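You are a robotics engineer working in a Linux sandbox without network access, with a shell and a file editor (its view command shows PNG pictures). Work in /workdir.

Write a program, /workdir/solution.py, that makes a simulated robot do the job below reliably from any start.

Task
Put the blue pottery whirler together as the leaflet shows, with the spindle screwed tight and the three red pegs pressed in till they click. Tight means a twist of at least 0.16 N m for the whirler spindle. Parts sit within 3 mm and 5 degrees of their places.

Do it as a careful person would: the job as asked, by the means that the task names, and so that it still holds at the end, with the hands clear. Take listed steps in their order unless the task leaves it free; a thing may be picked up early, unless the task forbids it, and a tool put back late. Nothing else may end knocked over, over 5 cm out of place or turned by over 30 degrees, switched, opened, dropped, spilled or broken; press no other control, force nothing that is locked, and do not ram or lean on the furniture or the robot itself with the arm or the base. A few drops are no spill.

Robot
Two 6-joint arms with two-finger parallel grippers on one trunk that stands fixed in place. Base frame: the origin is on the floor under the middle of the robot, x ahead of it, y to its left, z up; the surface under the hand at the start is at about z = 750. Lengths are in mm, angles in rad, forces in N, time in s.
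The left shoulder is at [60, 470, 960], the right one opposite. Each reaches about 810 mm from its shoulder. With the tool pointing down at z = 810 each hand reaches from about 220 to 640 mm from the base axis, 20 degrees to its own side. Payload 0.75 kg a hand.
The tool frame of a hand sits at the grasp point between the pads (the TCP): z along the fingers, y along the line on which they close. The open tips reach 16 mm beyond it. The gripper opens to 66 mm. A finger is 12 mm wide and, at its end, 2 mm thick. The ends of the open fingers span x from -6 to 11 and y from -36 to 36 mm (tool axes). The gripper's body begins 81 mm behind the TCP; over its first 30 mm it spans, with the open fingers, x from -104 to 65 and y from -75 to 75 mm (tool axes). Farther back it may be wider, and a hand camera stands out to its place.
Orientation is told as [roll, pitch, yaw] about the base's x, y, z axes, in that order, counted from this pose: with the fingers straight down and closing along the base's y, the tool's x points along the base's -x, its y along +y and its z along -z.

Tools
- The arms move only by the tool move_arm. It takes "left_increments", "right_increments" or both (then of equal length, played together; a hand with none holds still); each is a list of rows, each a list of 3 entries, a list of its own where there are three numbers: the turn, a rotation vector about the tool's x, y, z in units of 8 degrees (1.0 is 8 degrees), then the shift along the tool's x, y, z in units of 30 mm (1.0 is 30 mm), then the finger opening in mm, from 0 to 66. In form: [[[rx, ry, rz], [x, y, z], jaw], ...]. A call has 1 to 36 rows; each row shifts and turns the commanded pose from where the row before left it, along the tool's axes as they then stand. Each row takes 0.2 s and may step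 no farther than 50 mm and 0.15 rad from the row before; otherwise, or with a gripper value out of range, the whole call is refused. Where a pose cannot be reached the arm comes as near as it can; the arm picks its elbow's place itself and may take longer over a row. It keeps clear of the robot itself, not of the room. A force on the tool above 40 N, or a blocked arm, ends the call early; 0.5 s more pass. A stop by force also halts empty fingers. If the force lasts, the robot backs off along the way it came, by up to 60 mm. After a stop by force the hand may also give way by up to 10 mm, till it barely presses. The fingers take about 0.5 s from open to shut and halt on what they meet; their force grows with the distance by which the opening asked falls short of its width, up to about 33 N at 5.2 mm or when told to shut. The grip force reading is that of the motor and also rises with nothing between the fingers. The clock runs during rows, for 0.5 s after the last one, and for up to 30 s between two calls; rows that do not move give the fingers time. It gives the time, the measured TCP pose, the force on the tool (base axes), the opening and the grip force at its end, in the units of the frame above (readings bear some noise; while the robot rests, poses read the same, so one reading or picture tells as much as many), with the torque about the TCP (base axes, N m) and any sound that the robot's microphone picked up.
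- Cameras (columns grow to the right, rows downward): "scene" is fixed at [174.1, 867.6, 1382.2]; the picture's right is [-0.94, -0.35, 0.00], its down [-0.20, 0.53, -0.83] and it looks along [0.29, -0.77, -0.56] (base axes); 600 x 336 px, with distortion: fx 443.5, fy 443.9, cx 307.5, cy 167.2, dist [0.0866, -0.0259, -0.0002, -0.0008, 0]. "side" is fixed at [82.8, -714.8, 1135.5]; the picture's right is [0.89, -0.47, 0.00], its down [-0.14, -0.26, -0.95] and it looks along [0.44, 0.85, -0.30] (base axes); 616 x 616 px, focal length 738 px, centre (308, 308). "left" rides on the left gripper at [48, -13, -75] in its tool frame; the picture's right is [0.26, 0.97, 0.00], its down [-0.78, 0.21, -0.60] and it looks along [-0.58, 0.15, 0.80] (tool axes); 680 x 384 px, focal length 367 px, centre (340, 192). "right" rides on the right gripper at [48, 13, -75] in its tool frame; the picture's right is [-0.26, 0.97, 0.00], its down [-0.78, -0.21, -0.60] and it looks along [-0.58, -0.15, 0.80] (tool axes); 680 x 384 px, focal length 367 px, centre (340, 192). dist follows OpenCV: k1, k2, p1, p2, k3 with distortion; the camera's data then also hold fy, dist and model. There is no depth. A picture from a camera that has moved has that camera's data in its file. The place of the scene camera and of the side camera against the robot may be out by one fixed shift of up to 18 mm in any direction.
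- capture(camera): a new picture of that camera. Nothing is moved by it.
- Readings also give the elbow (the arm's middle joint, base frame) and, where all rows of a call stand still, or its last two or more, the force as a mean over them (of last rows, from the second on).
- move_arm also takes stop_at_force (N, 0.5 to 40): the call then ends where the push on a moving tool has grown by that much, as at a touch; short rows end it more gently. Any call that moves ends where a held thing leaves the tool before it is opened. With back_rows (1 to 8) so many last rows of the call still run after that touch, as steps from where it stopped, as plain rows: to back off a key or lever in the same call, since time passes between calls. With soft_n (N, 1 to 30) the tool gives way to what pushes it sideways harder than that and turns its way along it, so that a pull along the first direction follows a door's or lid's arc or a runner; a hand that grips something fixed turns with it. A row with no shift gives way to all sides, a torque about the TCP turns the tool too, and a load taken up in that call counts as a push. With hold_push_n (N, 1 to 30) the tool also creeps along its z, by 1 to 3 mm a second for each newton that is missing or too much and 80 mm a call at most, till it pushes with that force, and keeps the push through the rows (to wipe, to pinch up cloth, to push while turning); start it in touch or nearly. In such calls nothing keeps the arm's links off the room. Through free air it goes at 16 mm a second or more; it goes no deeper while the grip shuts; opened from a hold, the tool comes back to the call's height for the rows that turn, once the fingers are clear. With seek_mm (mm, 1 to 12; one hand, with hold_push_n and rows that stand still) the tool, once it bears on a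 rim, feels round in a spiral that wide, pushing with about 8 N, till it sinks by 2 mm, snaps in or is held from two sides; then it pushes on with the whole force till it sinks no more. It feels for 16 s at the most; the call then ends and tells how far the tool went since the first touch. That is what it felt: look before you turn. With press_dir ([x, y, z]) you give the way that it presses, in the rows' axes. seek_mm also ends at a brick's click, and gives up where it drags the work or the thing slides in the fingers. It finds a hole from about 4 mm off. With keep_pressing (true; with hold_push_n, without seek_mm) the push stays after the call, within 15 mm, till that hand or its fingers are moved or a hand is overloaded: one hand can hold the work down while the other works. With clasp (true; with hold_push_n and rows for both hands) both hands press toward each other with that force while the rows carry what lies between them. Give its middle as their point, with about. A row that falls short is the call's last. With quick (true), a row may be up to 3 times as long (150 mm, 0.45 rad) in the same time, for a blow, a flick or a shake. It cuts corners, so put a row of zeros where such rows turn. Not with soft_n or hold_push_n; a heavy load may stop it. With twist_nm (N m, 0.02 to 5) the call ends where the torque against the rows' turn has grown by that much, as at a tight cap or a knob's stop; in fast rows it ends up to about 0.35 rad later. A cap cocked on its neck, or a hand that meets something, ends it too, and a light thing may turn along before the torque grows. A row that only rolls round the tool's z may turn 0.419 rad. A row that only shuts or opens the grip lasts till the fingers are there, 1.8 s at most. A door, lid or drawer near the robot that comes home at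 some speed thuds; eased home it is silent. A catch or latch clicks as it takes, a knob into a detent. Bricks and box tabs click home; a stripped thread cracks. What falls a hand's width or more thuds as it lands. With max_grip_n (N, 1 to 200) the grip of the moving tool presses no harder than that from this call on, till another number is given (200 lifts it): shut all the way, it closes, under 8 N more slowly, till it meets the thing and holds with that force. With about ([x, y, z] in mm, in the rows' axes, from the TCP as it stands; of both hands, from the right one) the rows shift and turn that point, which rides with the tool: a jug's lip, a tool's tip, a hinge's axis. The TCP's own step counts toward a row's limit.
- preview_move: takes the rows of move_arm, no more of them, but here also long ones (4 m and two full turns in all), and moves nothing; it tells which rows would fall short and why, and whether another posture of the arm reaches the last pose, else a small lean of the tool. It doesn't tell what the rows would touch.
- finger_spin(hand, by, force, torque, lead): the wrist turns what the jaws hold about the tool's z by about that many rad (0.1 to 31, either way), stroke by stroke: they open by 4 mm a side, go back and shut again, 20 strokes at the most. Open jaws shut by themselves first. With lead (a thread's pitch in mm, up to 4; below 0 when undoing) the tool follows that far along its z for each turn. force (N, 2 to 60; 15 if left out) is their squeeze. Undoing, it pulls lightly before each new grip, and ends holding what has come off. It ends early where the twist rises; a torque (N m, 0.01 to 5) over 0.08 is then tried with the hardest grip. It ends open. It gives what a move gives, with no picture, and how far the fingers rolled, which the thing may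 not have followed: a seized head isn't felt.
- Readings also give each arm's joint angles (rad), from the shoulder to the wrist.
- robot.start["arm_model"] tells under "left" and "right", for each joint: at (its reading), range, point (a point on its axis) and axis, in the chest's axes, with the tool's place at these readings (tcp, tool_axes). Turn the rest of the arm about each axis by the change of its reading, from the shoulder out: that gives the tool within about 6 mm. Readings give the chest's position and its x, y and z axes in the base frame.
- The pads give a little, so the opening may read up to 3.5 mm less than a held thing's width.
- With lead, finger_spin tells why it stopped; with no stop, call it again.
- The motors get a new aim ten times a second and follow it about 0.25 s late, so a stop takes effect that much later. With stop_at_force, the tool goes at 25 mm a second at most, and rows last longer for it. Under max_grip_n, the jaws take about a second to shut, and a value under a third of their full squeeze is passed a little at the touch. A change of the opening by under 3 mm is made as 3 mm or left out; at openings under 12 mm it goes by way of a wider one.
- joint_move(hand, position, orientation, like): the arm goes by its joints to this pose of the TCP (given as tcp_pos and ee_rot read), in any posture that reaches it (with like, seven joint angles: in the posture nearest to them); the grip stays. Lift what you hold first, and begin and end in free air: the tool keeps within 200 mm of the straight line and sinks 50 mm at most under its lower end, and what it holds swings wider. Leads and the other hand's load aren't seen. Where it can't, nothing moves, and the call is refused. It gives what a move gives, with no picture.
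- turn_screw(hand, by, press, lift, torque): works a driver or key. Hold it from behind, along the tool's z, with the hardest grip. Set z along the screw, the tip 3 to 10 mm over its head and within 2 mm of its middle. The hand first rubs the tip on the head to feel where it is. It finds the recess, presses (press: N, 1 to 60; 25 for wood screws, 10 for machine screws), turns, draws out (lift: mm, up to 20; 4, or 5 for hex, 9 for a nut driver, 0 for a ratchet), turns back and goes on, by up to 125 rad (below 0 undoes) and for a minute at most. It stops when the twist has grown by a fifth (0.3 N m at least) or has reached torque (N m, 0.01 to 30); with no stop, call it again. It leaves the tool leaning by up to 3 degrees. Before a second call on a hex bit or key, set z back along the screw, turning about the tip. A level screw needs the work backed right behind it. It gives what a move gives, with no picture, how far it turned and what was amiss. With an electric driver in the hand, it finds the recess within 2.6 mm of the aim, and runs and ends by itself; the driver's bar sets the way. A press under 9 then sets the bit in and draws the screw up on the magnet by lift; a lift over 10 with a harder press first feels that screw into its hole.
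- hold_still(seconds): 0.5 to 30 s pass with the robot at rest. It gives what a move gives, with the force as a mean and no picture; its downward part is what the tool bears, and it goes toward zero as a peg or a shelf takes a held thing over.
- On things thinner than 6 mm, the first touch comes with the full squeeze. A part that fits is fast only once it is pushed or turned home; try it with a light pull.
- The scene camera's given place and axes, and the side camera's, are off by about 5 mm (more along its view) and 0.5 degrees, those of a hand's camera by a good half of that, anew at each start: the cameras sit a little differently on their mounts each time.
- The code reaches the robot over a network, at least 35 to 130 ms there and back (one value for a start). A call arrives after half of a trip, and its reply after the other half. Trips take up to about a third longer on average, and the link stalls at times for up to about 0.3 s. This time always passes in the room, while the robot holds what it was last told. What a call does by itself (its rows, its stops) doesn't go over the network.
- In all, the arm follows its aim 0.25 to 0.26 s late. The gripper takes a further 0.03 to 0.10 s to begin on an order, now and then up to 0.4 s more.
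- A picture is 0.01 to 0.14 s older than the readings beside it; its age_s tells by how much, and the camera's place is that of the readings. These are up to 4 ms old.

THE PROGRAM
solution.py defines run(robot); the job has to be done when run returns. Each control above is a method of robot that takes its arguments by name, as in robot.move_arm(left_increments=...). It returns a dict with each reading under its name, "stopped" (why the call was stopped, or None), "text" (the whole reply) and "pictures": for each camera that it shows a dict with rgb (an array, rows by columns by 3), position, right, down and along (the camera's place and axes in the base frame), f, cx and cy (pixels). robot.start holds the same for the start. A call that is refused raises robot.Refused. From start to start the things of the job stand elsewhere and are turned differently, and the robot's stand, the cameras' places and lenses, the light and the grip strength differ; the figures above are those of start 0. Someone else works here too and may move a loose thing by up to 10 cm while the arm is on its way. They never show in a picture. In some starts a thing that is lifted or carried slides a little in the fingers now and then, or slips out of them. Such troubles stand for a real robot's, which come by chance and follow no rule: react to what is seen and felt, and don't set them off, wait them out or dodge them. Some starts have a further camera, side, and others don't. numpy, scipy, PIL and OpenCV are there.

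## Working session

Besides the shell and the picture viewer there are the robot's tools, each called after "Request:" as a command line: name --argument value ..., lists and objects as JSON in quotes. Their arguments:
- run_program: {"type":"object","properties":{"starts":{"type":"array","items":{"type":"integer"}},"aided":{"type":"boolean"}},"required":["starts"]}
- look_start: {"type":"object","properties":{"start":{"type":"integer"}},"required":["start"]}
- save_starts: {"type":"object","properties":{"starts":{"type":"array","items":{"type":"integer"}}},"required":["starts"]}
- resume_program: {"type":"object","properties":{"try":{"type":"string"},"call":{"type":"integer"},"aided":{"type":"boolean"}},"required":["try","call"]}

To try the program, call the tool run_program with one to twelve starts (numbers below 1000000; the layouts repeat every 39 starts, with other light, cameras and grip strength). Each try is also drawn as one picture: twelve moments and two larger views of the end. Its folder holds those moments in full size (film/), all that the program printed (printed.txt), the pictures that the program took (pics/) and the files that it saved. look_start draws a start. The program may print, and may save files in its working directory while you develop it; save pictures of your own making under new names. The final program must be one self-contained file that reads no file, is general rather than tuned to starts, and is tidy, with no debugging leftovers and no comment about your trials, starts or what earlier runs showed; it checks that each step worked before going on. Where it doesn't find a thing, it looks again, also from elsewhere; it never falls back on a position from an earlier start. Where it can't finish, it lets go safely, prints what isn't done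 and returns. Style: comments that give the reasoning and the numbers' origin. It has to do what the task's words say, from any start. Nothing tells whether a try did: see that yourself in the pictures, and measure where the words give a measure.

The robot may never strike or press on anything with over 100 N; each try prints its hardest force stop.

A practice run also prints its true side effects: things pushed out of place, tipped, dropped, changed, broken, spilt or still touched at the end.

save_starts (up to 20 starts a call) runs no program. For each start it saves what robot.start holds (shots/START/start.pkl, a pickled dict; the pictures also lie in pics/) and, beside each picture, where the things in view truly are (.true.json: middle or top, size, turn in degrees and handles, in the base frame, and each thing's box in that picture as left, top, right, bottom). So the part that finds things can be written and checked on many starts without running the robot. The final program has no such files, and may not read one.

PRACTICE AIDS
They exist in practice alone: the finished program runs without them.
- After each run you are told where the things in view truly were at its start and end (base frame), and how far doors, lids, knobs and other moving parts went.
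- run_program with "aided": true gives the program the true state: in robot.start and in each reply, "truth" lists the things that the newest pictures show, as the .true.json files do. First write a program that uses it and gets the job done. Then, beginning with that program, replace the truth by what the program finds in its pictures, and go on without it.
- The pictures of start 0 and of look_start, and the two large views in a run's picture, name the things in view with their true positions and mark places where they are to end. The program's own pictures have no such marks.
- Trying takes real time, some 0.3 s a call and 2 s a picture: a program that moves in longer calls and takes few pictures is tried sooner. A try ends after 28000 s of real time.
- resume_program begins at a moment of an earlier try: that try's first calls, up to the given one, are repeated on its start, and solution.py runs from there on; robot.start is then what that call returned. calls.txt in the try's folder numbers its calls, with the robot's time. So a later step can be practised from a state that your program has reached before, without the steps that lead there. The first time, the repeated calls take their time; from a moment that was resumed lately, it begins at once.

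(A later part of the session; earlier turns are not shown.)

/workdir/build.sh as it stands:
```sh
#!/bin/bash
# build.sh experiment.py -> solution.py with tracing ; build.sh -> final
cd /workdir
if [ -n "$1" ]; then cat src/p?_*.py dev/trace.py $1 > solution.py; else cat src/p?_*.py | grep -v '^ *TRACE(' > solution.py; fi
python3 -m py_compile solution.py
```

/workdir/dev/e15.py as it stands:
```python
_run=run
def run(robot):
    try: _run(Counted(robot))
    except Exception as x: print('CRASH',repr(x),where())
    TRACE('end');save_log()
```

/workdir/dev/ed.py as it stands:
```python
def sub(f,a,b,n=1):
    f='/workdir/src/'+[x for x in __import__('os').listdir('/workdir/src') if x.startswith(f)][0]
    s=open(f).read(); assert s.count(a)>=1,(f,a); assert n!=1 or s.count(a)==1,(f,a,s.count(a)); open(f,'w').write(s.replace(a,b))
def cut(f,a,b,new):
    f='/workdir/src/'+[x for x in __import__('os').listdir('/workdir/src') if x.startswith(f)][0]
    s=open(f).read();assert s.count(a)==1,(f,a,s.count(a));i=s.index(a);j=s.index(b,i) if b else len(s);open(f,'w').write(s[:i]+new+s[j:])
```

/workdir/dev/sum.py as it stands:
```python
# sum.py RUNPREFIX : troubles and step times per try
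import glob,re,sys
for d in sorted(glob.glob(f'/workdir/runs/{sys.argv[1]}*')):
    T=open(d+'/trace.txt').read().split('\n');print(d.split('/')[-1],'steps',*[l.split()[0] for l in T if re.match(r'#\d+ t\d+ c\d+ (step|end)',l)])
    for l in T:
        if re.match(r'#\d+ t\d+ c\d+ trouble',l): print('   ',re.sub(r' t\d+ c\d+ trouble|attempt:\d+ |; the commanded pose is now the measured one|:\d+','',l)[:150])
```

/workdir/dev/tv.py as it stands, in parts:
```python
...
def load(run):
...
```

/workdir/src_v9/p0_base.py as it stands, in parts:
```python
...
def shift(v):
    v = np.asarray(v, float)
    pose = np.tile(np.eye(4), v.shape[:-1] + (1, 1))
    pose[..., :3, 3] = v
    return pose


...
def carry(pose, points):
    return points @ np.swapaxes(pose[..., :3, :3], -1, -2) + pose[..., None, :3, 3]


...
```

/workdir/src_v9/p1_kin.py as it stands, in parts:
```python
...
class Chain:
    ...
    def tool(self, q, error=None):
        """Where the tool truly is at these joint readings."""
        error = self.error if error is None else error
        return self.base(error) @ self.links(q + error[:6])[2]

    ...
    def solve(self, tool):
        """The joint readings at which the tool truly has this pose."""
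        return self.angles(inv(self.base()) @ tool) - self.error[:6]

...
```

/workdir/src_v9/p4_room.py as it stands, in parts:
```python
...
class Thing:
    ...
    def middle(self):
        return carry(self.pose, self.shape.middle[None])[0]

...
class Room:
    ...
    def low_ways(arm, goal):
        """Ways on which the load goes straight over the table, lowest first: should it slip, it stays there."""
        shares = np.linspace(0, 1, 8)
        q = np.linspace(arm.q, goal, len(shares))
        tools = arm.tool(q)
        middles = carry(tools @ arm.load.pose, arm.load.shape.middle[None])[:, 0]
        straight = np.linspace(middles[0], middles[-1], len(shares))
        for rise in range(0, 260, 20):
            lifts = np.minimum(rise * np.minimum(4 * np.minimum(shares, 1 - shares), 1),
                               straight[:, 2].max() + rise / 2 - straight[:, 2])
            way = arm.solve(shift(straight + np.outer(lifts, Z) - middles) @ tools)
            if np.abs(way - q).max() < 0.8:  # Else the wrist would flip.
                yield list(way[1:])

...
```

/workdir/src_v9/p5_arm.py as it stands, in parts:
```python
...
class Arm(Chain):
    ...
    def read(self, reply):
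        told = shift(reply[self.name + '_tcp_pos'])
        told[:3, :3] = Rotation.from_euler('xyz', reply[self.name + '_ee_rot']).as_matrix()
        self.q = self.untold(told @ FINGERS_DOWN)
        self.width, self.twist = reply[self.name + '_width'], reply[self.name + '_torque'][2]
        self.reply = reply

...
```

```bash
cd /workdir && python3 - <<'EOF'
exec(open('/workdir/dev/ed.py').read())
sub('p4','''        """Ways on which the load goes straight over the table, lowest first: should it slip, it stays there."""
        shares = np.linspace(0, 1, 8)
        q = np.linspace(arm.q, goal, len(shares))
        tools = arm.tool(q)
        middles = carry(tools @ arm.load.pose, arm.load.shape.middle[None])[:, 0]
        straight = np.linspace(middles[0], middles[-1], len(shares))
        for rise in range(0, 260, 20):
            lifts = np.minimum(rise * np.minimum(4 * np.minimum(shares, 1 - shares), 1),
                               straight[:, 2].max() + rise / 2 - straight[:, 2])
            way = arm.solve(shift(straight + np.outer(lifts, Z) - middles) @ tools)
''','''        """Ways on which the load goes up, straight across and down, lowest first: a slip leaves it on the table."""
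        shares = np.r_[0, np.linspace(0, 1, 7), 1]
        q = arm.q + np.outer(shares, goal - arm.q)
        tools = arm.tool(q)
        middles = carry(tools @ arm.load.pose, arm.load.shape.middle[None])[:, 0]
        straight = middles[0] + np.outer(shares, middles[-1] - middles[0])
        for rise in range(10, 260, 20):
            lifts = np.minimum(rise, straight[:, 2].max() + rise / 2 - straight[:, 2])
            lifts[[0, -1]] = 0
            way = arm.solve(shift(straight + np.outer(lifts, Z) - middles) @ tools)
''')
EOF
./build.sh dev/e15.py; export OMP_NUM_THREADS=1; timeout 500 python3 dev/carry2.py old; sed -n 140,400p src/p6*
```

```text
old peg 81 joint 18 slow 2 side 18.0 210.0 top 177.0 351.0 front<20 5
old spindle 20 joint 1 slow 0 side 3.0 17.0 top 111.0 232.0 front<20 0
old washer 34 joint 1 slow 0 side 2.0 28.0 top 145.0 167.0 front<20 0
old ball ring 17 joint 0 slow 0 side 1.0 1.0 top 144.0 148.0 front<20 0
old head 17 joint 0 slow 0 side 1.0 1.0 top 164.0 164.0 front<20 0
20.136327266693115
        noise = np.outer(norm(spot(seen), axis=1) / 250, [0.4, 0.4, 0.6, 0.3 * DEG, 0.3 * DEG])
        slopes = slopes[:, :5] / noise[..., None]
        gain = np.linalg.slogdet(np.eye(5) + slopes @ covariance[np.ix_(own, own)] @ slopes.transpose(0, 2, 1))[1]
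        return q, 0.15 * np.abs(q - arm.q).max(1) - gain

    def calibrate(self):
        if self.left not in self.arms:
            raise Lost('the camera of the left hand, which has to turn the spindle, shows nothing')
        self.learn_wood()
        tips = {arm: self.see_fingers(arm, view) for arm, view in zip(self.arms, self.views)}
        for _ in range(3):
            self.learn_wood()
            self.find_foot()
            if self.sight_foot(tips):
                return self.learn_wood()
            # Sightings that keep disagreeing mean that the foot was moved meanwhile.
            self.views = [self.look(arm) for arm in self.arms]
            for arm in self.arms:
                arm.error = np.r_[np.zeros(6), arm.error[6:9], np.zeros(9)]
        raise Trouble('the arms could not be calibrated on the foot')

    def sight_foot(self, tips, wanted=8):
        """Gather sightings till each arm has enough that agree; tells whether it has."""
        sightings, covariance = [], np.diag(np.r_[ERROR_SIZES, ERROR_SIZES, 30, 30] ** 2)
        for _ in range(3 * wanted + 2):
            counts = {arm: sum(sighting[0] is arm for sighting in sightings) for arm in self.arms}
            arm = self.right if counts.get(self.right, wanted) < wanted else self.left
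            if counts[arm] >= wanted:
                return True
            # At first the hand may be 30 mm from where it seems to be.
            if not self.go_to_best(arm, *self.telling_stands(arm, covariance), margin=45 if counts[arm] < 2 else 22):
                break
            view = self.look(arm)
            fit = self.see_foot(view)
            if fit:
                sightings.append((arm, view.q, inv(view.camera) @ fit.pose, self.weights(fit, view)))
                covariance, misfits = self.adjust(tips, sightings)
                TRACE('calib', arm, fit, misfits.max())
                if counts[arm] >= 4 and misfits.max() > 7:  # Five errors of size 1 make about 2.2.
                    del sightings[misfits.argmax()]
                    covariance, _ = self.adjust(tips, sightings)
        return False

    @staticmethod
    def weights(fit, view):
        """What turns a sighting's errors in place and tilt into independent ones of size 1."""
        # Edges are good to about half a pixel; the joints' readings to 0.15 mm and 0.05 degrees.
        covariance = inv(fit.knowledge / 0.5 ** 2 + doubt([30, 30, 30, 5, 5, 0.1]))[:5, :5]
        sight = spot(fit.pose) - view.eye
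        covariance[:3, :3] += (0.15 ** 2 + (0.05 * DEG * norm(sight)) ** 2) * np.eye(3) + np.outer(sight, sight) / 1e6
        covariance[3:, 3:] += (0.15 * DEG) ** 2 * np.eye(2)
        return inv(np.linalg.cholesky(covariance))

    def learn_wood(self):
        """Bring the views up to date, and take the table's colour in each camera from them."""
        for view in self.views:
            view.place()
        for arm in self.arms:
            tints = np.hstack([view.wood() for view in self.views if view.arm is arm])
            if tints.shape[1] > 50:
                arm.wood = np.median(tints, 1)

    def find_foot(self):
        """The foot roughly, from the newest pictures or else from further ones."""
        self.room.things, self.room.wall = [], 540.0
        views = self.views
        for _ in range(14):
            fits = [fit for fit in map(self.see_foot, views) if fit]
            if fits:
                place = spot(max(fits, key=lambda fit: fit.match * fit.visible).pose)
                self.foot = Thing(FOOT, shift(np.r_[place[:2], TABLE]))
                # The leaflet cannot stand nearer than the foot's far rim.
                self.room.things, self.room.wall, self.work_area = [self.foot], place[0] + 80, place - 40 * Y
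                return
            views = [self.explore(self.views, area(10), self.work_area)]
        raise Trouble('the foot is nowhere to be seen')

    def explore(self, views, wanted, centre):
        """Take the picture that shows most of those wanted places which the views have not, first near centre."""
        def shown(camera, mask):
            # A place counts only if a part on it would show whole, from near and steep enough.
            local = carry(inv(camera), wanted + 10 * Z)
            inland = cv2.distanceTransform(np.pad(mask[1:-1, 1:-1], 1), cv2.DIST_L2, 3)
            room = self.optics.look_up(inland, self.optics.pixels(local)) * local[..., 2] / self.optics.focal
            distance = norm(local, axis=-1)
            return np.clip(room / 30, 0, 1) * (distance < 500) * (spot(camera)[..., 2:] - TABLE > 0.6 * distance)

        large = [thing for thing in self.room.things if thing.shape in (FOOT, HEAD, LEAFLET)]
        need = (Room(large).distance(wanted + 20 * Z, table=False) > 0) / (1 + (apart(wanted, centre) / 400) ** 2)
        need *= np.where((np.abs(wanted - self.work_area)[:, :2] < WORK_AREA).all(1), 1, 0.03)
        for view in views:
            bare = view.look_up(view.beside(large), view.project(wanted + 10 * Z))
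            need *= 1 - (0.2 + 0.55 * bare) * shown(view.camera, view.free)
        options = []
        for arm in self.arms:
            targets = wanted[self.chance.choice(len(wanted), 2000, p=(need + 1e-9) / (need + 1e-9).sum())]
            q = self.stands(arm, targets, (300, 440), flattest=45, count=2000)[:150]
            if len(q):
                cameras = arm.camera(q)
                gain = shown(cameras, self.optics.between_fingers(arm)) @ need
                for view in views[-3:]:  # Only views from different sides tell a part's height.
                    gain *= 1 - 0.4 * np.exp(-(norm(spot(cameras) - view.eye, axis=1) / 130) ** 2)
                # A hand that holds something is better left at rest.
                options.append((-gain / (1 + 0.05 * np.abs(q - arm.q).max(1) + 2 * bool(arm.load)), q, arm))
        for costs, q, arm in sorted(options, key=lambda option: option[0].min()):
            if self.go_to_best(arm, q, costs):
                return self.look(arm)
        raise Trouble('no place to look from')

    def find_leaflet(self):
        places = grid(self.foot.middle[0] + np.arange(80, 340, 8), np.arange(-250, 450, 12), [TABLE])
        poses = turn(Z, SHEET.headings) @ LEANING
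        for _ in range(4):
            guess = best_poses(self.views, SHEET, poses, places, 7, 1)[0][1]
            fit = Fit(SHEET, guess, self.views, doubt([20, 20, 1, 0.5, 0.5, 5]), 10)
            TRACE('leaflet', fit)
            if fit.match > 0.4 and fit.tint > 0.45:
                self.room.things.append(Thing(LEAFLET, fit.pose))
                return
            self.explore([], places[places[:, 0] < self.foot.middle[0] + 230][::5], self.foot.middle)
        raise Trouble('the leaflet is nowhere to be seen')

    def search(self, shape, views, places, count):
        """Up to count new parts of this shape that two or more of the views agree on."""
        known = [thing for thing in self.room.things if thing.shape is not BOARD]
        hiding = [] if shape in THICKNESS else known
        masks = [view.beside(hiding) for view in views]
        step, levels, candidates = STEPS[shape], np.unique(places[:, 2]), []
        guesses = []
        for score, guess in scan(views, masks, RIM if shape is HEAD else shape, places, step):
            if score > 0.45 and all(norm((spot(guess) - spot(other)) / [14, 14, 6]) > 1 for other in guesses):
                guesses.append(guess)
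        guesses = guesses[:2 + (count + 1) * len(levels)]
        # Which way round a pin lies shows only in the finer search.
        if shape in (PEG, SPINDLE):
            guesses += [guess @ (END_FOR_END if shape is PEG else turn(X, np.pi)) for guess in guesses]
        for guess in guesses:
            body = carry(guess, shape.skin)
            best = showing_best(views, masks, body, 3)
            if len(best) < 2:
                continue
            # The search is done again, finer, in the views that show just this place.
            headings = shape.headings
            if shape in (PEG, SPINDLE):
                headings = np.arctan2(guess[1, 2], guess[0, 2]) + spread(10, 5) * DEG
            place = np.r_[spot(guess)[:2], levels[np.abs(levels - body[:, 2].min()).argmin()]]
            nearby = place + grid(*[spread(3 * step, 2)] * 2, [0])
            score, guess = best_poses(best, shape, shape.poses(headings), nearby, 1.8, 1)[0]
            fit = Fit(shape, guess, [view.past(hiding) for view in best], resting(shape))
            # The cameras' places are a little off; a part that nearly rests on its top does rest on it.
            off = between(guess, fit.pose)
            rests = abs(off[2]) < 3.2 and abs(lean(fit.pose) - lean(guess)) < 4 * DEG
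            thing = Thing(shape, nudge(guess, off * [1, 1, 0, 0, 0, 1]) if rests else fit.pose, fit.match)
            # Someone may have moved it meanwhile, so the newest picture of the place must agree.
            newest = max(showing_best(views, masks, body, 8), key=views.index)
            latest = Fit(shape, fit.pose, [newest.past(hiding)], resting(shape))
            TRACE('search', score, fit, len(best), rests, latest)
            if fit.match > 0.42 and score + fit.match > 1.12 and fit.tint > 0.5 and latest.match + latest.tint > 0.8:
                candidates.append((score + fit.worth, thing))
        found = []
        # A part also fits fairly well a little farther along the line of sight, so the best fits go first.
        for _, thing in sorted(candidates, key=lambda candidate: -candidate[0]):
            if all(other.distance(carry(thing.pose, shape.skin)).min() > -4 and norm(other.middle - thing.middle) > 14
                   and (other.shape is not shape or shape not in THICKNESS or apart(other.middle, thing.middle) > 30)
                   for other in known + found):
                found.append(thing)
        return found[:count]

    def search_fallen(self, shape, views, places):
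        """The best fit of a part that lies on a known thing, leans or stands on end, its middle near places; or None."""
        known = Room([thing for thing in self.room.things if thing.shape is not LEAFLET])
        # Known parts of its own kind would lend it their colour and edges.
        twins = [thing for thing in known.things if thing.shape is shape or {shape, thing.shape} <= set(THICKNESS)]
        views = [view.past(twins) for view in views]
        masks, step, fits = [view.free for view in views], STEPS[shape] + 1, []
        gaps = np.minimum(known.distance(places, table=False), places[:, 2] - TABLE)
        places = places[(gaps > 0.35 * (shape.high - shape.low).min()) & (gaps < shape.radius)]
        for _, guess in scan(views, masks, RIM if shape is HEAD else shape, places, step, fallen=True)[:16]:
            best = showing_best(views, masks, carry(guess, shape.skin), 3)
            middle = carry(guess, shape.middle[None])[0]
            if len(best) < 2 or any(norm(thing.middle - middle) < 11 for thing in known.things):
                continue
            spins = turn(Z, {HEAD: HEAD.headings[::2], SPINDLE: around(24)[:4]}.get(shape, [0.0]))
            tilts = turn(np.r_[[0 * Z], circle(7 * DEG, 0, 6)])
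            poses = (guess @ shift(shape.middle) @ tilts[:, None] @ spins @ shift(-shape.middle)).reshape(-1, 4, 4)
            _, guess = best_poses(best, shape, poses, grid(*[spread(step, step / 2)] * 3), 1.5, 1)[0]
            fit = Fit(shape, guess, best, doubt([10, 10, 10, 15, 15, 15]))
            body = carry(fit.pose, shape.skin)
            gap = min(known.distance(body, table=False).min(), body[:, 2].min() - TABLE)
            TRACE('fallen', fit, gap)
            # It has to touch what bears it, and cannot be sunk in it.
            if -4 < gap < 5 and fit.tint > 0.5 and fit.visible > 0.5:
                fits.append(fit)
        return max(fits, key=lambda fit: fit.match, default=None)

    def find_board(self, ring, views):
        """The board's pose, from a ring that sits on one of its posts; or None."""
        poses = (turn(Z, BOARD.headings)[:, None] @ shift(-POSTS)).reshape(-1, 4, 4)
        place = np.r_[spot(ring.pose)[:2], TABLE + POST_TOP]
        views = showing_best(views, [view.free for view in views], place + circle(60, 0, 12), 4)
        scores = np.mean([view.rate(BOARD, poses, place[None], 3)[:, 0] for view in views], 0)
        fits = [Fit(BOARD, shift(place) @ poses[k], views, resting(BOARD), 4) for k in np.argsort(-scores)[:5]]
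        fit = max(fits, key=lambda fit: fit.match)
        TRACE('board', scores.max(), fit)
        return fit.pose if fit.match > 0.35 else None

    def survey(self):
        """Look about till every part is found."""
        room = self.room
        if not room.of(LEAFLET):
            self.find_leaflet()
        for attempt in range(10):
            for _ in range(3):
                self.explore(self.views, area(12), self.work_area)
            # Older pictures are at odds with newer ones if something was moved.
            views = self.views[-9:] if attempt % 3 == 2 else self.views
            for shape, count in PARTS.items():
                heights = [0] if shape not in THICKNESS else [POST_TOP] if attempt < 2 else RING_LEVELS
                if len(room.of(shape)) < count:
                    room.things += self.search(shape, views, area(STEPS[shape], *heights), count - len(room.of(shape)))
            for ring in filter(on_post, room.things):
                pose = None if room.of(BOARD) else self.find_board(ring, views)
                room.things += [] if pose is None else [Thing(BOARD, pose)]
            if room.of(BOARD) and all(len(room.of(shape)) == count for shape, count in PARTS.items()):
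                room.unknown = 25.0
                return
        raise Lost('not all parts could be found')

    def look_for(self, shape, heights, near, tall=HEAD_TOP, fallen=False):
        """Look about, round near and then farther, for one more part of this shape; gives its pose and the views."""
        views, unknown, wanted, resting_on = [], self.room.unknown, area(12), area(STEPS[shape], *heights)
        for board in self.room.of(BOARD) if shape in (PEG, SPINDLE) else []:
            resting_on = np.r_[resting_on, resting_on[board.distance(resting_on + 9 * Z) < 0] + BOARD_TOP * Z]
        self.room.unknown = tall + 10
        try:
            for turn_number, reach in enumerate((125, 125, 125, 220, 400, 900, 900)):
                for _ in range(2 if reach < 300 else 4):
                    views.append(self.explore(views, wanted[apart(wanted, near) < reach], near))
                found = self.search(shape, views, resting_on[apart(resting_on, near) < reach], 1)
                # A part that fits its usual rests badly or not at all may have come to lie aslant.
                if fallen and (found[0].match < 0.6 if found else turn_number):
                    centre, radius, least = ((found[0].middle, 35, found[0].match) if found else
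                                             (near, min(reach, 260), 0.62 - 0.03 * turn_number))
                    places = area(STEPS[shape] + 1, *np.arange(4, 150, STEPS[shape] + 1))
                    fit = self.search_fallen(shape, views, places[apart(places, centre) < radius])
                    found = [fit] if fit and fit.match > least else found
                if found:
                    return found[0].pose, views
        finally:
            self.room.unknown = unknown
        raise Lost(f'the {shape.name} is nowhere to be seen')


def on_post(thing):
    return thing.shape in THICKNESS and abs(spot(thing.pose)[2] - TABLE - POST_TOP) < 3.5 and lean(thing.pose) < 5 * DEG


PARTS = {HEAD: 1, PEG: 3, WASHER: 2, BALL_RING: 1, SPINDLE: 1}
STEPS = {FOOT: 6, HEAD: 5, SPINDLE: 4, PEG: 3, WASHER: 3, BALL_RING: 3}  # The search's grid for each part.
RING_LEVELS = [0, BOARD_TOP, POST_TOP]
```

Request:
run_program --starts '[208,332,390,401]'

```text
start 208: the program ran to its end; ended at 673 s after 297 calls; force stops 0; side effects: none; picture: runs/060_start208/film.png
truly, at the start (base frame, mm): bearing washer middle [396.0, -76.0, 779.0], turned 90.0 degrees; ball ring middle [471.0, -77.0, 780.0], turned 90.0 degrees; bearing washer middle [546.0, -77.0, 779.0], turned 90.0 degrees; spoked whirler head middle [438.0, 304.0, 770.0], turned -93.0 degrees; whirler spindle middle [304.0, 157.0, 763.0], turned 34.0 degrees; centring peg middle [640.0, -145.0, 758.0], turned 166.0 degrees; centring peg middle [281.0, 46.0, 758.0], turned -127.0 degrees; centring peg middle [594.0, 64.0, 758.0], turned -178.0 degrees; whirler parts board middle [487.0, -47.0, 765.0], turned -90.0 degrees; cast whirler foot middle [460.0, 115.0, 771.0], turned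 -90.0 degrees
truly, at the end (base frame, mm): bearing washer middle [459.0, 116.0, 826.0], turned 103.0 degrees; ball ring middle [459.0, 116.0, 819.0], turned 10.0 degrees; bearing washer middle [459.0, 116.0, 811.0], turned 19.0 degrees; spoked whirler head middle [438.0, 304.0, 770.0], turned -93.0 degrees; whirler spindle middle [459.0, 116.0, 821.0], turned -72.0 degrees; centring peg middle [640.0, -145.0, 758.0], turned 166.0 degrees; centring peg middle [281.0, 46.0, 758.0], turned -127.0 degrees; centring peg middle [339.0, 245.0, 758.0], turned -29.0 degrees
Done: spindle screwed tight
Done: first washer
Done: ball ring
Done: second washer
Trouble: the peg cannot be gripped as it seems to lie
Trouble: the peg cannot be gripped as it seems to lie
Trouble: the peg cannot be gripped as it seems to lie
Trouble: the peg cannot be gripped as it seems to lie
Trouble: the peg cannot be gripped as it seems to lie
Trouble: the peg cannot be gripped as it seems to lie
Trouble: the peg cannot be gripped as it seems to lie
Trouble: the peg cannot be gripped as it seems to lie
Trouble: the peg cannot be gripped as it seems to lie
Trouble: the peg cannot be gripped as it seems to lie
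Trouble: the peg cannot be gripped as it seems to lie
Trouble: the peg cannot be gripped as it seems to lie
Giving up: the trouble does not end. Not done: head, first peg, second peg, third peg.

start 332: the program ran to its end; ended at 928 s after 436 calls; force stops 0; side effects: none; picture: runs/060_start332/film.png
truly, at the start (base frame, mm): bearing washer middle [334.0, -122.0, 779.0], turned 90.0 degrees; ball ring middle [409.0, -122.0, 780.0], turned 90.0 degrees; bearing washer middle [484.0, -122.0, 779.0], turned 90.0 degrees; spoked whirler head middle [446.0, 320.0, 770.0], turned -173.0 degrees; whirler spindle middle [300.0, 51.0, 763.0], turned -130.0 degrees; centring peg middle [341.0, 164.0, 758.0], turned -64.0 degrees; centring peg middle [559.0, 57.0, 758.0], turned 112.0 degrees; centring peg middle [550.0, -192.0, 758.0], turned -65.0 degrees; cast whirler foot middle [460.0, 115.0, 771.0], turned -90.0 degrees; whirler parts board middle [424.0, -92.0, 765.0], turned -90.0 degrees; leaflet middle [753.0, 54.0, 883.0], turned -93.0 degrees
truly, at the end (base frame, mm): bearing washer middle [457.0, 116.0, 826.0], turned 96.0 degrees; ball ring middle [458.0, 115.0, 819.0], turned -155.0 degrees; bearing washer middle [458.0, 116.0, 811.0], turned 17.0 degrees; spoked whirler head middle [457.0, 115.0, 850.0], turned 48.0 degrees; whirler spindle middle [458.0, 115.0, 821.0], turned 34.0 degrees; centring peg middle [416.0, 153.0, 880.0], turned -110.0 degrees; centring peg middle [510.0, 132.0, 880.0], turned 137.0 degrees; centring peg middle [446.0, 60.0, 880.0], turned -72.0 degrees
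Done: spindle screwed tight
Done: first washer
Done: ball ring
Done: second washer
Done: head
Done: first peg
Done: second peg
Trouble: the peg is not where it was
Done: third peg

start 390: the program ran to its end; ended at 1095 s after 528 calls; force stops 0; side effects: none; picture: runs/060_start390/film.png
truly, at the start (base frame, mm): bearing washer middle [360.0, -115.0, 779.0], turned 90.0 degrees; ball ring middle [435.0, -115.0, 780.0], turned 90.0 degrees; bearing washer middle [510.0, -115.0, 779.0], turned 90.0 degrees; spoked whirler head middle [488.0, 314.0, 770.0], turned -133.0 degrees; whirler spindle middle [315.0, -166.0, 763.0], turned 85.0 degrees; centring peg middle [334.0, 22.0, 758.0], turned -149.0 degrees; centring peg middle [316.0, 171.0, 758.0], turned -140.0 degrees; centring peg middle [641.0, -187.0, 758.0], turned 162.0 degrees; cast whirler foot middle [460.0, 115.0, 771.0], turned -90.0 degrees; whirler parts board middle [450.0, -85.0, 765.0], turned -90.0 degrees
truly, at the end (base frame, mm): bearing washer middle [459.0, 114.0, 826.0], turned 117.0 degrees; ball ring middle [459.0, 114.0, 819.0], turned 8.0 degrees; bearing washer middle [459.0, 114.0, 811.0], turned 165.0 degrees; spoked whirler head middle [459.0, 115.0, 850.0], turned -164.0 degrees; whirler spindle middle [459.0, 114.0, 821.0], turned 65.0 degrees; centring peg middle [474.0, 61.0, 880.0], turned -132.0 degrees; centring peg middle [497.0, 155.0, 880.0], turned -142.0 degrees; centring peg middle [405.0, 128.0, 880.0], turned -150.0 degrees
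Trouble: the spindle does not go into its place
Trouble: the spindle is not where it was
Done: spindle screwed tight
Trouble: stopped in row 4 (right hand): the held thing left the tool; the commanded pose is now the measured one
Done: first washer
Done: ball ring
Done: second washer
Done: head
Done: first peg
Done: second peg
Done: third peg

start 401: the program ran to its end; ended at 888 s after 424 calls; force stops 0; side effects: none; picture: runs/060_start401/film.png
truly, at the start (base frame, mm): bearing washer middle [418.0, -78.0, 779.0], turned 87.0 degrees; ball ring middle [493.0, -82.0, 780.0], turned 87.0 degrees; bearing washer middle [568.0, -87.0, 779.0], turned 87.0 degrees; spoked whirler head middle [423.0, 315.0, 770.0], turned 156.0 degrees; whirler spindle middle [342.0, 112.0, 763.0], turned 36.0 degrees; centring peg middle [306.0, -8.0, 758.0], turned -177.0 degrees; centring peg middle [312.0, -118.0, 758.0], turned -177.0 degrees; centring peg middle [612.0, 97.0, 758.0], turned -27.0 degrees; cast whirler foot middle [460.0, 115.0, 771.0], turned -90.0 degrees; whirler parts board middle [510.0, -53.0, 765.0], turned -93.0 degrees; leaflet middle [755.0, 161.0, 883.0], turned -89.0 degrees
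truly, at the end (base frame, mm): bearing washer middle [458.0, 115.0, 826.0], turned 117.0 degrees; ball ring middle [459.0, 115.0, 819.0], turned -169.0 degrees; bearing washer middle [458.0, 115.0, 811.0], turned 134.0 degrees; spoked whirler head middle [458.0, 115.0, 850.0], turned -177.0 degrees; whirler spindle middle [458.0, 115.0, 821.0], turned 77.0 degrees; centring peg middle [461.0, 59.0, 880.0], turned -87.0 degrees; centring peg middle [408.0, 140.0, 880.0], turned -72.0 degrees; centring peg middle [505.0, 146.0, 880.0], turned -143.0 degrees
Done: spindle screwed tight
Done: first washer
Done: ball ring
Done: second washer
Done: head
Trouble: the peg is not between the fingers
Done: first peg
Done: second peg
Done: third peg
```

```bash
cd /workdir && python3 dev/sum.py 060; ls runs/060_start208; cat dev/trace.py | head -60
```

```text
060_start208 steps #29 #139 #167 #194 #220 #297
    #240 the peg cannot be gripped as it seems to lie ready_pegs relay plan
    #245 the peg cannot be gripped as it seems to lie ready_pegs relay plan
    #250 the peg cannot be gripped as it seems to lie ready_pegs relay plan
    #255 the peg cannot be gripped as it seems to lie ready_pegs relay plan
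    #260 the peg cannot be gripped as it seems to lie ready_pegs relay plan
    #265 the peg cannot be gripped as it seems to lie ready_pegs relay plan
    #270 the peg cannot be gripped as it seems to lie ready_pegs relay plan
    #275 the peg cannot be gripped as it seems to lie ready_pegs relay plan
    #280 the peg cannot be gripped as it seems to lie ready_pegs relay plan
    #285 the peg cannot be gripped as it seems to lie ready_pegs relay plan
    #290 the peg cannot be gripped as it seems to lie ready_pegs relay plan
    #295 the peg cannot be gripped as it seems to lie ready_pegs relay plan
060_start332 steps #52 #177 #214 #245 #272 #322 #352 #389 #432 #436
    #393 the peg is not where it was press_in fetch take grasp
060_start390 steps #49 #236 #295 #325 #353 #419 #452 #490 #524 #528
    #113 the spindle does not go into its place mount_spindle stand_spindle insert
    #129 the spindle is not where it was mount_spindle stand_spindle fetch take grasp
    #249 stopped in row 4 (right hand): the held thing left the tool slip_on fetch take line go
060_start401 steps #48 #154 #188 #224 #252 #298 #356 #388 #420 #424
    #313 the peg is not between the fingers press_in fetch take grasp
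calls.txt
film
film.png
log.pkl
looks
pics
printed.txt
solution.py
state_139.pkl
state_167.pkl
state_194.pkl
state_220.pkl
state_29.pkl
trace.txt
import pickle,time,os
np.set_printoptions(precision=2,suppress=True,linewidth=250)
class Counted:
    """counts calls as calls.txt does, logs replies"""
    n=0;clock=0
    def __init__(s,r): s.r=r;s.start=r.start;s.Refused=r.Refused
    def __getattr__(s,k):
        f=getattr(s.r,k)
        def g(**a):
            out=f(**a);Counted.n+=1;Counted.clock=out.get('clock',Counted.clock)
            if k!='capture':
                extra=[l for l in out['text'].split('\n') if not l.startswith(('left','right','chest','clock'))]
                if extra: TRACE('TEXT',extra,[x for x in out if not x.startswith(('left','right','chest','clock','text','stopped','pictures'))])
                LOG.append((Counted.n,k,a,{x:y for x,y in out.items() if x!='pictures'}))
            return out
        return g
LOG=[]
def TRACE(tag,*a):
    def f(x):
        if isinstance(x,Fit): return f"[{getattr(x.shape,'name','')} {spot(x.pose)} z{x.pose[:3,2]} m{x.match:.2f} v{x.visible:.2f} t{x.tint:.2f}]"
        if isinstance(x,Hold): return f'H(w{x.thickness:.0f} jaw{x.jaw:.0f} h{carry(x.tool,x.pad[None])[0,2]:.0f} tilt{np.arctan2(x.tool[0,2],-x.tool[2,2])/DEG:.0f} c{x.cost:.1f})'
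        if isinstance(x,Chain): return x.name
        if isinstance(x,Shape): return x.name
        if isinstance(x,Thing): return f"<{x.shape.name} {spot(x.pose)} z{x.pose[:3,2]}>"
        if isinstance(x,np.ndarray) and x.shape==(4,4): return f"P{spot(x)}z{x[:3,2]}"
        if isinstance(x,np.ndarray) and x.size>12: return f"rms{np.sqrt(np.mean(x**2)):.2f}"
        if isinstance(x,float): return f"{x:.2f}"
        return str(x)
    with open('trace.txt','a') as o: print(f'#{Counted.n} t{Counted.clock:.0f} c{time.process_time():.0f}',tag,*map(f,a),file=o)
    if tag=='step': checkpoint(*a)
SHAPES={s.name:s for s in (FOOT,SPINDLE,PEG,WASHER,BALL_RING,HEAD,BOARD,LEAFLET,RIM,SHEET)}
class _P(pickle.Pickler):
    def persistent_id(s,o):
        if isinstance(o,Shape): return ('shape',o.name)
        if isinstance(o,Counted): return ('robot',)
        if isinstance(o,type) and o.__name__ in ('Thing','Room','Arm','Eyes','Job','Hands','View','Hold','Job'): return ('class',o.__name__)
def checkpoint(job,*a):
    views=job.views;job.views=[]
    with open(f'state_{Counted.n}.pkl','wb') as o: _P(o).dump(job)
    job.views=views;save_log()
def save_log(): pickle.dump(LOG,open('log.pkl','wb'))
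def restore(path,robot):
    class U(pickle.Unpickler):
        def persistent_load(s,p): return SHAPES[p[1]] if p[0]=='shape' else robot if p[0]=='robot' else globals()[p[1]]
    Counted.n=int(path.split('_')[-1][:-4])
    e=U(open(path,'rb')).load()
    for a in e.arms:
        a.__dict__.setdefault('shunned',[]);a.__dict__.setdefault('clicked',False);q,w=a.q,a.width;a.read(robot.start);TRACE('restore',a,(a.q-q)*1000,a.width-w,robot.start.get('stopped'))
        assert np.abs(a.q-q).max()<.04 and abs(a.width-w)<3,'replay differs'
    return e
def dump_views(e,name='views.pkl'):
    pickle.dump(dict(err=[a.error for a in e.arms],wood=[a.wood for a in e.arms],foot=e.foot.pose,views=[(v.arm.name,v.q,v.width,cv2.imencode('.png',v.rgb)[1]) for v in e.views]),open(name,'wb'))
_look=Eyes.look
def _traced_look(s,arm):
    v=_look(s,arm);os.makedirs('looks',exist_ok=True);cv2.imwrite(f'looks/{Counted.n}.png',v.rgb[...,::-1])
    pickle.dump(dict(arm=arm.name,q=v.q,width=v.width,err=arm.error,wood=arm.wood,focal=v.focal,centre=v.centre,load=v.load and (v.load.shape.name,v.load.pose),pad=getattr(arm,'hold',None) and arm.hold.pad,things=[(t.shape.name,t.pose) for t in s.room.things]),open(f'looks/{Counted.n}.pkl','wb'))
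    return v
Eyes.look=_traced_look
def where():
    import traceback
```

View /workdir/runs/060_start208/film.png

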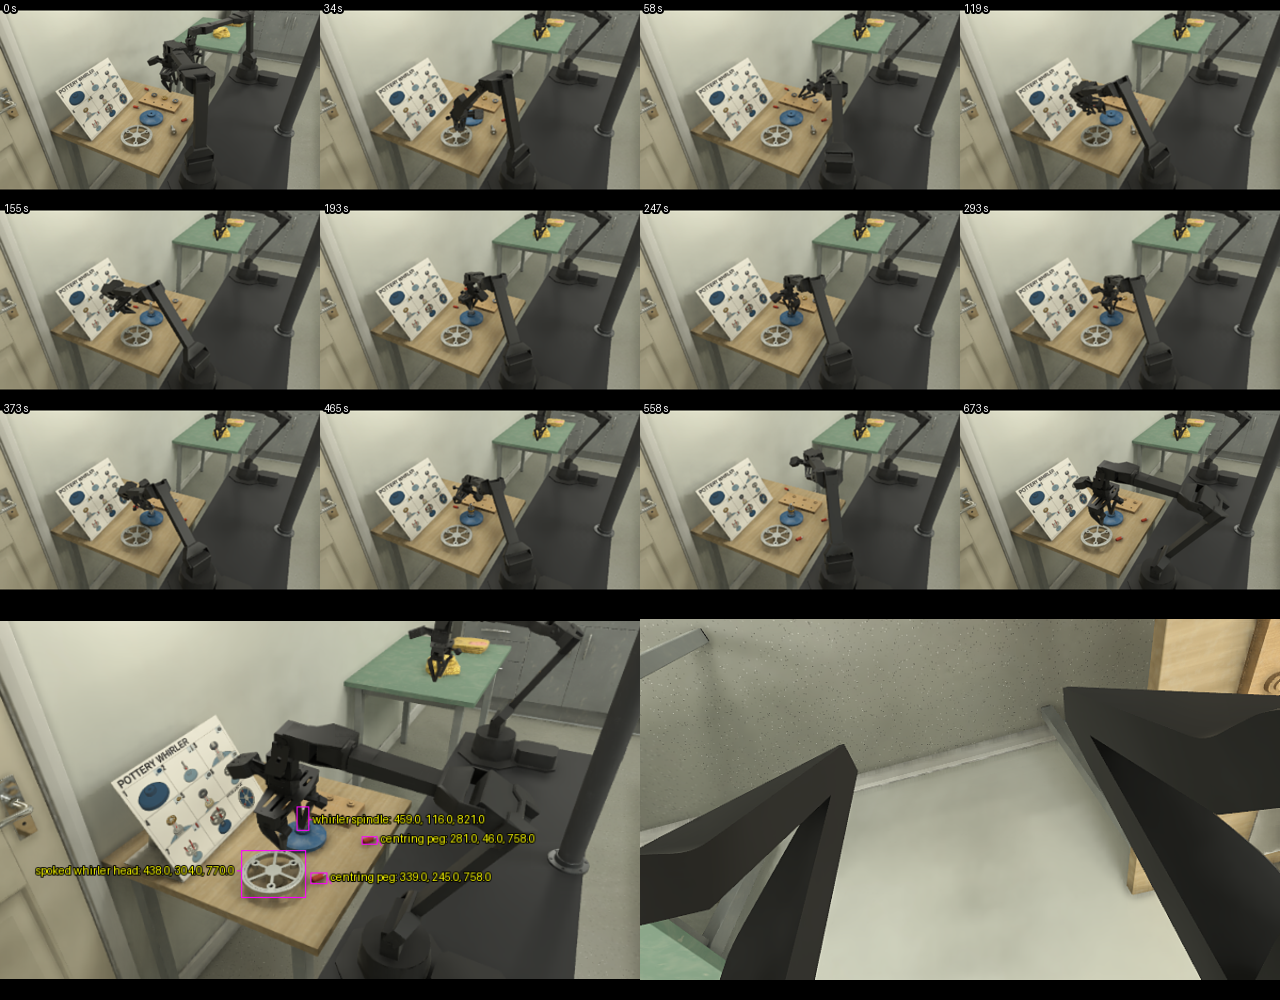

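```bash
cd /workdir && ls runs/052_start208/pics | head -20; python3 - <<'EOF'
import cv2,glob,numpy as np
for f in sorted(glob.glob('/workdir/runs/052_start208/pics/*right*.png'))[:10]+sorted(glob.glob('/workdir/runs/060_start208/pics/*right*.png'))[:4]:
    a=cv2.imread(f);print(f[-40:],a.shape,a.min(),a.max(),a.mean((0,1)),a.std())
EOF
grep -n "" runs/060_start390/trace.txt | sed -n '/^[0-9]*:#5[0-9] /,/^[0-9]*:#14[0-9] /p' | cut -c1-230 | head -120
```

```text
000_left.json
000_left.png
000_right.json
000_right.png
000_scene.json
000_scene.png
000_side.json
000_side.png
006_right.json
006_right.png
009_right.json
009_right.png
011_right.json
011_right.png
013_right.json
013_right.png
015_right.json
015_right.png
018_right.json
018_right.png
dir/runs/052_start208/pics/000_right.png (384, 680, 3) 0 9 [0.80525429 0.81578968 0.81849341] 1.2098975353048775
dir/runs/052_start208/pics/006_right.png (384, 680, 3) 0 10 [0.81028263 0.81298254 0.81699602] 1.2092324195835231
dir/runs/052_start208/pics/009_right.png (384, 680, 3) 0 10 [0.80810355 0.81227405 0.82383961] 1.2131137597986028
dir/runs/052_start208/pics/011_right.png (384, 680, 3) 0 10 [0.81204044 0.81825597 0.8233341 ] 1.2153326128394562
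dir/runs/052_start208/pics/013_right.png (384, 680, 3) 0 10 [0.81170343 0.82184436 0.82888327] 1.213332263125991
dir/runs/052_start208/pics/015_right.png (384, 680, 3) 0 10 [0.79752604 0.80856694 0.8149663 ] 1.2027696871217746
dir/runs/052_start208/pics/018_right.png (384, 680, 3) 0 10 [0.80778569 0.81452589 0.82149969] 1.2085110865953133
dir/runs/052_start208/pics/021_right.png (384, 680, 3) 0 10 [0.80544577 0.81678922 0.8192402 ] 1.2096752788506737
dir/runs/052_start208/pics/023_right.png (384, 680, 3) 0 10 [0.79875919 0.81028263 0.81736749] 1.2088906411033316
dir/runs/052_start208/pics/025_right.png (384, 680, 3) 0 9 [0.79962852 0.80505132 0.80995711] 1.205518692206157
dir/runs/060_start208/pics/000_right.png (384, 680, 3) 0 9 [0.80525429 0.81578968 0.81849341] 1.2098975353048775
49:#51 t194 c59 whirler <foot [461.46 109.56 750.  ] z[0. 0. 1.]> [foot [461.33 108.74 749.96] z[ 0.   -0.01  1.  ] m0.77 v0.73 t0.77]
50:#53 t199 c59 before <spindle [ 311.53 -170.43  763.3 ] z[ 0.99 -0.1  -0.14]> [spindle [ 311.28 -170.39  761.86] z[ 0.98 -0.1  -0.15] m0.75 v1.00 t0.76]
51:#59 t204 c59 at [-0.26 -0.62 -0.23] [-5.6 -5.1  3.1]
52:#60 t206 c59 gripped 33.80 [-0.39 -0.95 -0.2 ] [-2.9 -2.7  3.2]
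53:#61 t208 c59 lifted 33.80 [ 1.7  2.2 -6.9] [ 0.45 25.54  3.72 -3.06 -2.41  1.25]
54:#62 t208 c60 load <spindle [-15.53   0.     3.2 ] z[-0.91  0.   -0.41]> P[-17.95  -0.67   4.13]z[-0.88 -0.01 -0.47] [spindle [ 313.31 -170.19  813.69] z[ 0.99 -0.1  -0.08] m0.81 v0.89 t0.97]
55:#65 t219 c60 hover [0.57 0.32 0.65]
56:#66 t219 c61 load <spindle [-17.95  -0.67   4.13] z[-0.88 -0.01 -0.47]> P[-17.88  -0.77   3.91]z[-0.89 -0.01 -0.46] [spindle [460.79 108.75 839.34] z[-0.   -0.01  1.  ] m0.71 v0.88 t0.86]
57:#66 t219 c61 group [ 0.17 -0.74 -0.46  0.09 -0.07 -0.  ] 0.62 0.42
58:#67 t220 c61 hover [-0.33  0.15  0.15]
59:#68 t221 c61 dip [-0.27 -1.22  0.5 ] [0. 0.] [ 0.1 -0.2 -0.2] 33.80
60:#69 t222 c61 dip [-0.13 -1.01 -0.47] [0. 0.] [-3.8 -3.9  3.7] 33.80
61:#70 t223 c61 dip [-0.08 -0.75 -0.52] [0. 0.] [-0.3  0.4  3.2] 33.80
62:#71 t224 c61 dip [ 0.06 -0.77 -0.53] [-0.61 -0.88] [-3.6 -4.   5.3] 33.80
63:#72 t225 c61 dip [ 0.09 -0.75 -0.52] [1.12 0.53] [-6.7 -7.   7.6] 33.80
64:#72 t225 c61 inserted 2.00 [ 0.09 -0.75 -0.52]
65:#75 t230 c61 whirler <foot [461.33 108.74 749.96] z[0. 0. 1.]> [foot [461.54 109.21 749.86] z[-0.  0.  1.] m0.79 v0.58 t0.89]
66:#75 t230 c61 load <spindle [-17.88  -0.77   3.91] z[-0.89 -0.01 -0.46]> P[-17.89  -0.57   3.87]z[-0.89 -0.01 -0.46] [spindle [402.1   38.32 900.56] z[0.72 0.08 0.69] m0.75 v0.89 t0.97]
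67:#78 t240 c61 hover [-0.73  0.05 -0.64]
68:#79 t240 c62 load <spindle [-17.89  -0.57   3.87] z[-0.89 -0.01 -0.46]> P[-17.88  -0.57   3.87]z[-0.89 -0.01 -0.46] [spindle [460.38 109.07 837.78] z[ 0.01 -0.01  1.  ] m0.73 v0.89 t0.86]
69:#79 t240 c62 group [-0.46 -0.72 -0.85 -0.13 -0.22  0.  ] 0.73 0.44
70:#80 t242 c62 hover [-0.29  0.24  0.4 ]
71:#81 t243 c62 dip [-0.21 -2.03 -0.08] [0. 0.] [-1.4 -3.8  3.1] 33.80
72:#82 t244 c62 dip [ 0.59 -0.27 -0.16] [0. 0.] [-2.  -4.9  4.9] 33.80
73:#83 t246 c62 dip [ 0.73  0.08 -0.16] [-0.61 -0.88] [0.1 0.4 4.8] 33.80
74:#84 t246 c62 dip [ 0.87  0.1  -0.16] [1.12 0.53] [-3.1 -6.1  5. ] 33.80
75:#84 t246 c62 inserted 2.00 [ 0.87  0.1  -0.16]
76:#87 t251 c62 whirler <foot [461.54 109.21 749.86] z[0. 0. 1.]> [foot [460.99 108.97 749.29] z[-0.02 -0.01  1.  ] m0.91 v0.62 t0.64]
77:#87 t251 c63 load <spindle [-17.88  -0.57   3.87] z[-0.89 -0.01 -0.46]> P[-16.89  -0.42   3.24]z[-0.9  -0.01 -0.44] [spindle [391.22 112.78 850.12] z[ 0.1  -0.09  0.99] m0.82 v0.89 t0.91]
78:#91 t264 c63 hover [-0.22 -0.21 -0.82]
79:#92 t264 c64 load <spindle [-16.89  -0.42   3.24] z[-0.9  -0.01 -0.44]> P[-17.27  -0.48   3.76]z[-0.89 -0.01 -0.46] [spindle [459.71 109.71 837.53] z[-0.01 -0.01  1.  ] m0.70 v0.89 t0.97]
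80:#92 t264 c64 group [ 0.99 -0.61  0.31  0.13 -0.11 -0.  ] 0.56 0.43
81:#93 t266 c64 hover [0.31 0.16 1.69]
82:#94 t267 c64 dip [-2.05 -1.42  0.1 ] [0. 0.] [-6.1 -5.3  2. ] 33.80
83:#95 t268 c64 dip [-0.46 -0.02 -0.73] [0. 0.] [-10.5 -10.    4.6] 33.80
84:#96 t269 c64 dip [ 0.94  0.03 -0.8 ] [0. 0.] [-7.  -6.8  4.9] 33.80
85:#97 t271 c64 dip [-0.92 -1.21 -0.46] [-0.61 -0.88] [ 6.5  7.3 -4. ] 33.80
86:#98 t273 c64 dip [ 1.55 -0.13 -0.82] [1.12 0.53] [-6.4 -6.8  5.2] 33.80
87:#98 t273 c64 inserted 2.00 [ 1.55 -0.13 -0.82]
88:#101 t278 c64 whirler <foot [460.99 108.97 749.29] z[0. 0. 1.]> [foot [461.8  110.22 750.1 ] z[-0. -0.  1.] m0.81 v0.78 t0.76]
89:#101 t278 c65 load <spindle [-17.27  -0.48   3.76] z[-0.89 -0.01 -0.46]> P[-17.24  -0.56   3.65]z[-0.89 -0.01 -0.45] [spindle [466.97  11.51 902.98] z[0.51 0.34 0.79] m0.66 v0.88 t0.97]
90:#104 t290 c65 hover [-0.8  -0.05  0.63]
91:#105 t290 c65 load <spindle [-17.24  -0.56   3.65] z[-0.89 -0.01 -0.45]> P[-17.26  -0.59   4.22]z[-0.89 -0.01 -0.46] [spindle [461.54 110.2  839.25] z[ 0.01 -0.01  1.  ] m0.74 v0.89 t0.86]
92:#105 t290 c66 group [-0.96 -1.29 -0.76 -0.2  -0.17  0.  ] 0.73 0.42
93:#108 t293 c66 hover [-0.36 -0.01 -1.88]
94:#109 t295 c66 dip [-1.08  0.26 -0.69] [0. 0.] [-3.  -7.5  2.6] 33.80
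95:#110 t296 c66 dip [-0.3   0.3  -0.56] [0. 0.] [ -5.7 -11.7   4.5] 33.80
96:#111 t298 c66 dip [-1.09 -0.58 -0.41] [-0.61 -0.88] [ 5.  11.8 -4.7] 33.80
97:#112 t300 c66 dip [ 1.18 -0.16 -0.74] [1.12 0.53] [ -5.3 -13.7   4.5] 33.80
98:#112 t300 c66 inserted 2.00 [ 1.18 -0.16 -0.74]
99:#113 t302 c66 trouble the spindle does not go into its place attempt:2404 mount_spindle:2268 stand_spindle:2166 insert:1990
100:#119 t315 c67 lower [ 0.34 -0.03  8.03] [0.  0.9 1.3] 33.80 right
101:#120 t316 c67 lower [2.18 0.31 1.28] [-4.3 -5.3  0.6] 33.80 right
102:#121 t317 c67 lower [ 1.05 -0.58 -1.82] [0.5 0.5 0.9] 33.80 right
103:#122 t318 c67 released [-0.3   0.1  -0.09]
104:#124 t322 c69 plan <spindle [ 316.1  -171.49  765.3 ] z[ 0.99  0.   -0.14]> 3.71 right H(w35 jaw47 h-20 tilt-50 c1.0) P[0. 0. 0.]z[0. 0. 1.] None
105:#126 t329 c70 whirler <foot [461.8  110.22 750.1 ] z[0. 0. 1.]> [foot [461.59 109.31 750.77] z[-0. -0.  1.] m0.84 v0.92 t0.98]
106:#129 t339 c70 before <spindle [ 316.1  -171.49  765.3 ] z[ 0.99  0.   -0.14]> [spindle [ 315.57 -174.1   767.19] z[ 0.99  0.   -0.15] m0.47 v0.86 t0.92]
107:#129 t339 c70 trouble the spindle is not where it was attempt:2404 mount_spindle:2268 stand_spindle:2165 fetch:1949 take:1699 grasp:1675
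108:#139 t359 c74 search 0.77 [spindle [ 315.59 -169.66  761.3 ] z[ 0.99  0.03 -0.12] m0.70 v0.98 t0.91] 2 True [spindle [ 315.29 -169.57  760.96] z[ 0.99  0.02 -0.11] m0.67 v1.00 t0.89]
109:#139 t359 c74 search 0.45 [spindle [ 416.34 -241.2   770.59] z[-0.96  0.    0.29] m0.30 v1.00 t0.94] 2 False [spindle [ 420.17 -239.6   770.69] z[-0.95 -0.05  0.3 ] m0.35 v1.00 t0.86]
110:#139 t359 c74 search 0.49 [spindle [225.51 -99.69 773.  ] z[-0.    0.99  0.16] m0.36 v1.00 t0.90] 2 True [spindle [225.5  -99.75 772.91] z[-0.01  0.99  0.16] m0.46 v1.00 t0.80]
111:#139 t359 c75 search 0.50 [spindle [225.79 -93.99 772.66] z[-0.02  0.98  0.22] m0.35 v1.00 t0.90] 2 True [spindle [225.84 -93.84 772.48] z[-0.02  0.98  0.21] m0.47 v1.00 t0.81]
112:#139 t359 c75 search 0.44 [spindle [ 344.73 -145.47  780.5 ] z[-0.2  -0.95 -0.23] m0.40 v0.39 t0.27] 2 False [spindle [ 344.79 -145.48  780.49] z[-0.19 -0.95 -0.25] m0.43 v0.34 t0.23]
113:#139 t359 c75 search 0.59 [spindle [ 315.08 -171.27  771.53] z[-0.96 -0.01  0.28] m0.48 v1.00 t0.69] 2 False [spindle [ 316.32 -170.82  771.52] z[-0.94 -0.    0.34] m0.59 v1.00 t0.83]
114:#139 t359 c75 search 0.40 [spindle [ 427.6  -236.75  763.97] z[ 0.99  0.03 -0.13] m0.28 v1.00 t0.90] 2 True [spindle [ 428.18 -236.75  764.15] z[ 0.99  0.02 -0.1 ] m0.48 v1.00 t0.80]
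115:#139 t359 c75 search 0.44 [spindle [ 222.36 -100.67  771.51] z[-0.07 -0.97  0.25] m0.28 v1.00 t0.93] 2 True [spindle [ 222.25 -103.96  771.27] z[-0.08 -0.92  0.37] m0.45 v1.00 t0.87]
116:#139 t359 c76 search 0.47 [spindle [222.44 -89.62 770.96] z[-0.04 -0.98  0.17] m0.28 v1.00 t0.94] 2 True [spindle [222.57 -90.77 770.88] z[-0.05 -0.97  0.22] m0.43 v1.00 t0.86]
117:#139 t359 c76 search 0.40 [spindle [ 339.84 -133.62  781.41] z[ 0.41  0.89 -0.21] m0.39 v0.64 t0.33] 2 False [spindle [ 338.36 -134.29  781.48] z[ 0.37  0.9  -0.25] m0.32 v0.58 t0.07]
118:#139 t359 c82 plan <spindle [ 315.59 -169.66  763.3 ] z[ 0.99  0.03 -0.14]> 4.84 right H(w35 jaw47 h-20 tilt-60 c1.0) P[0. 0. 0.]z[0. 0. 1.] None
119:#141 t378 c82 whirler <foot [461.59 109.31 750.77] z[0. 0. 1.]> [foot [461.52 109.55 750.15] z[ 0. -0.  1.] m0.96 v0.95 t0.95]
```

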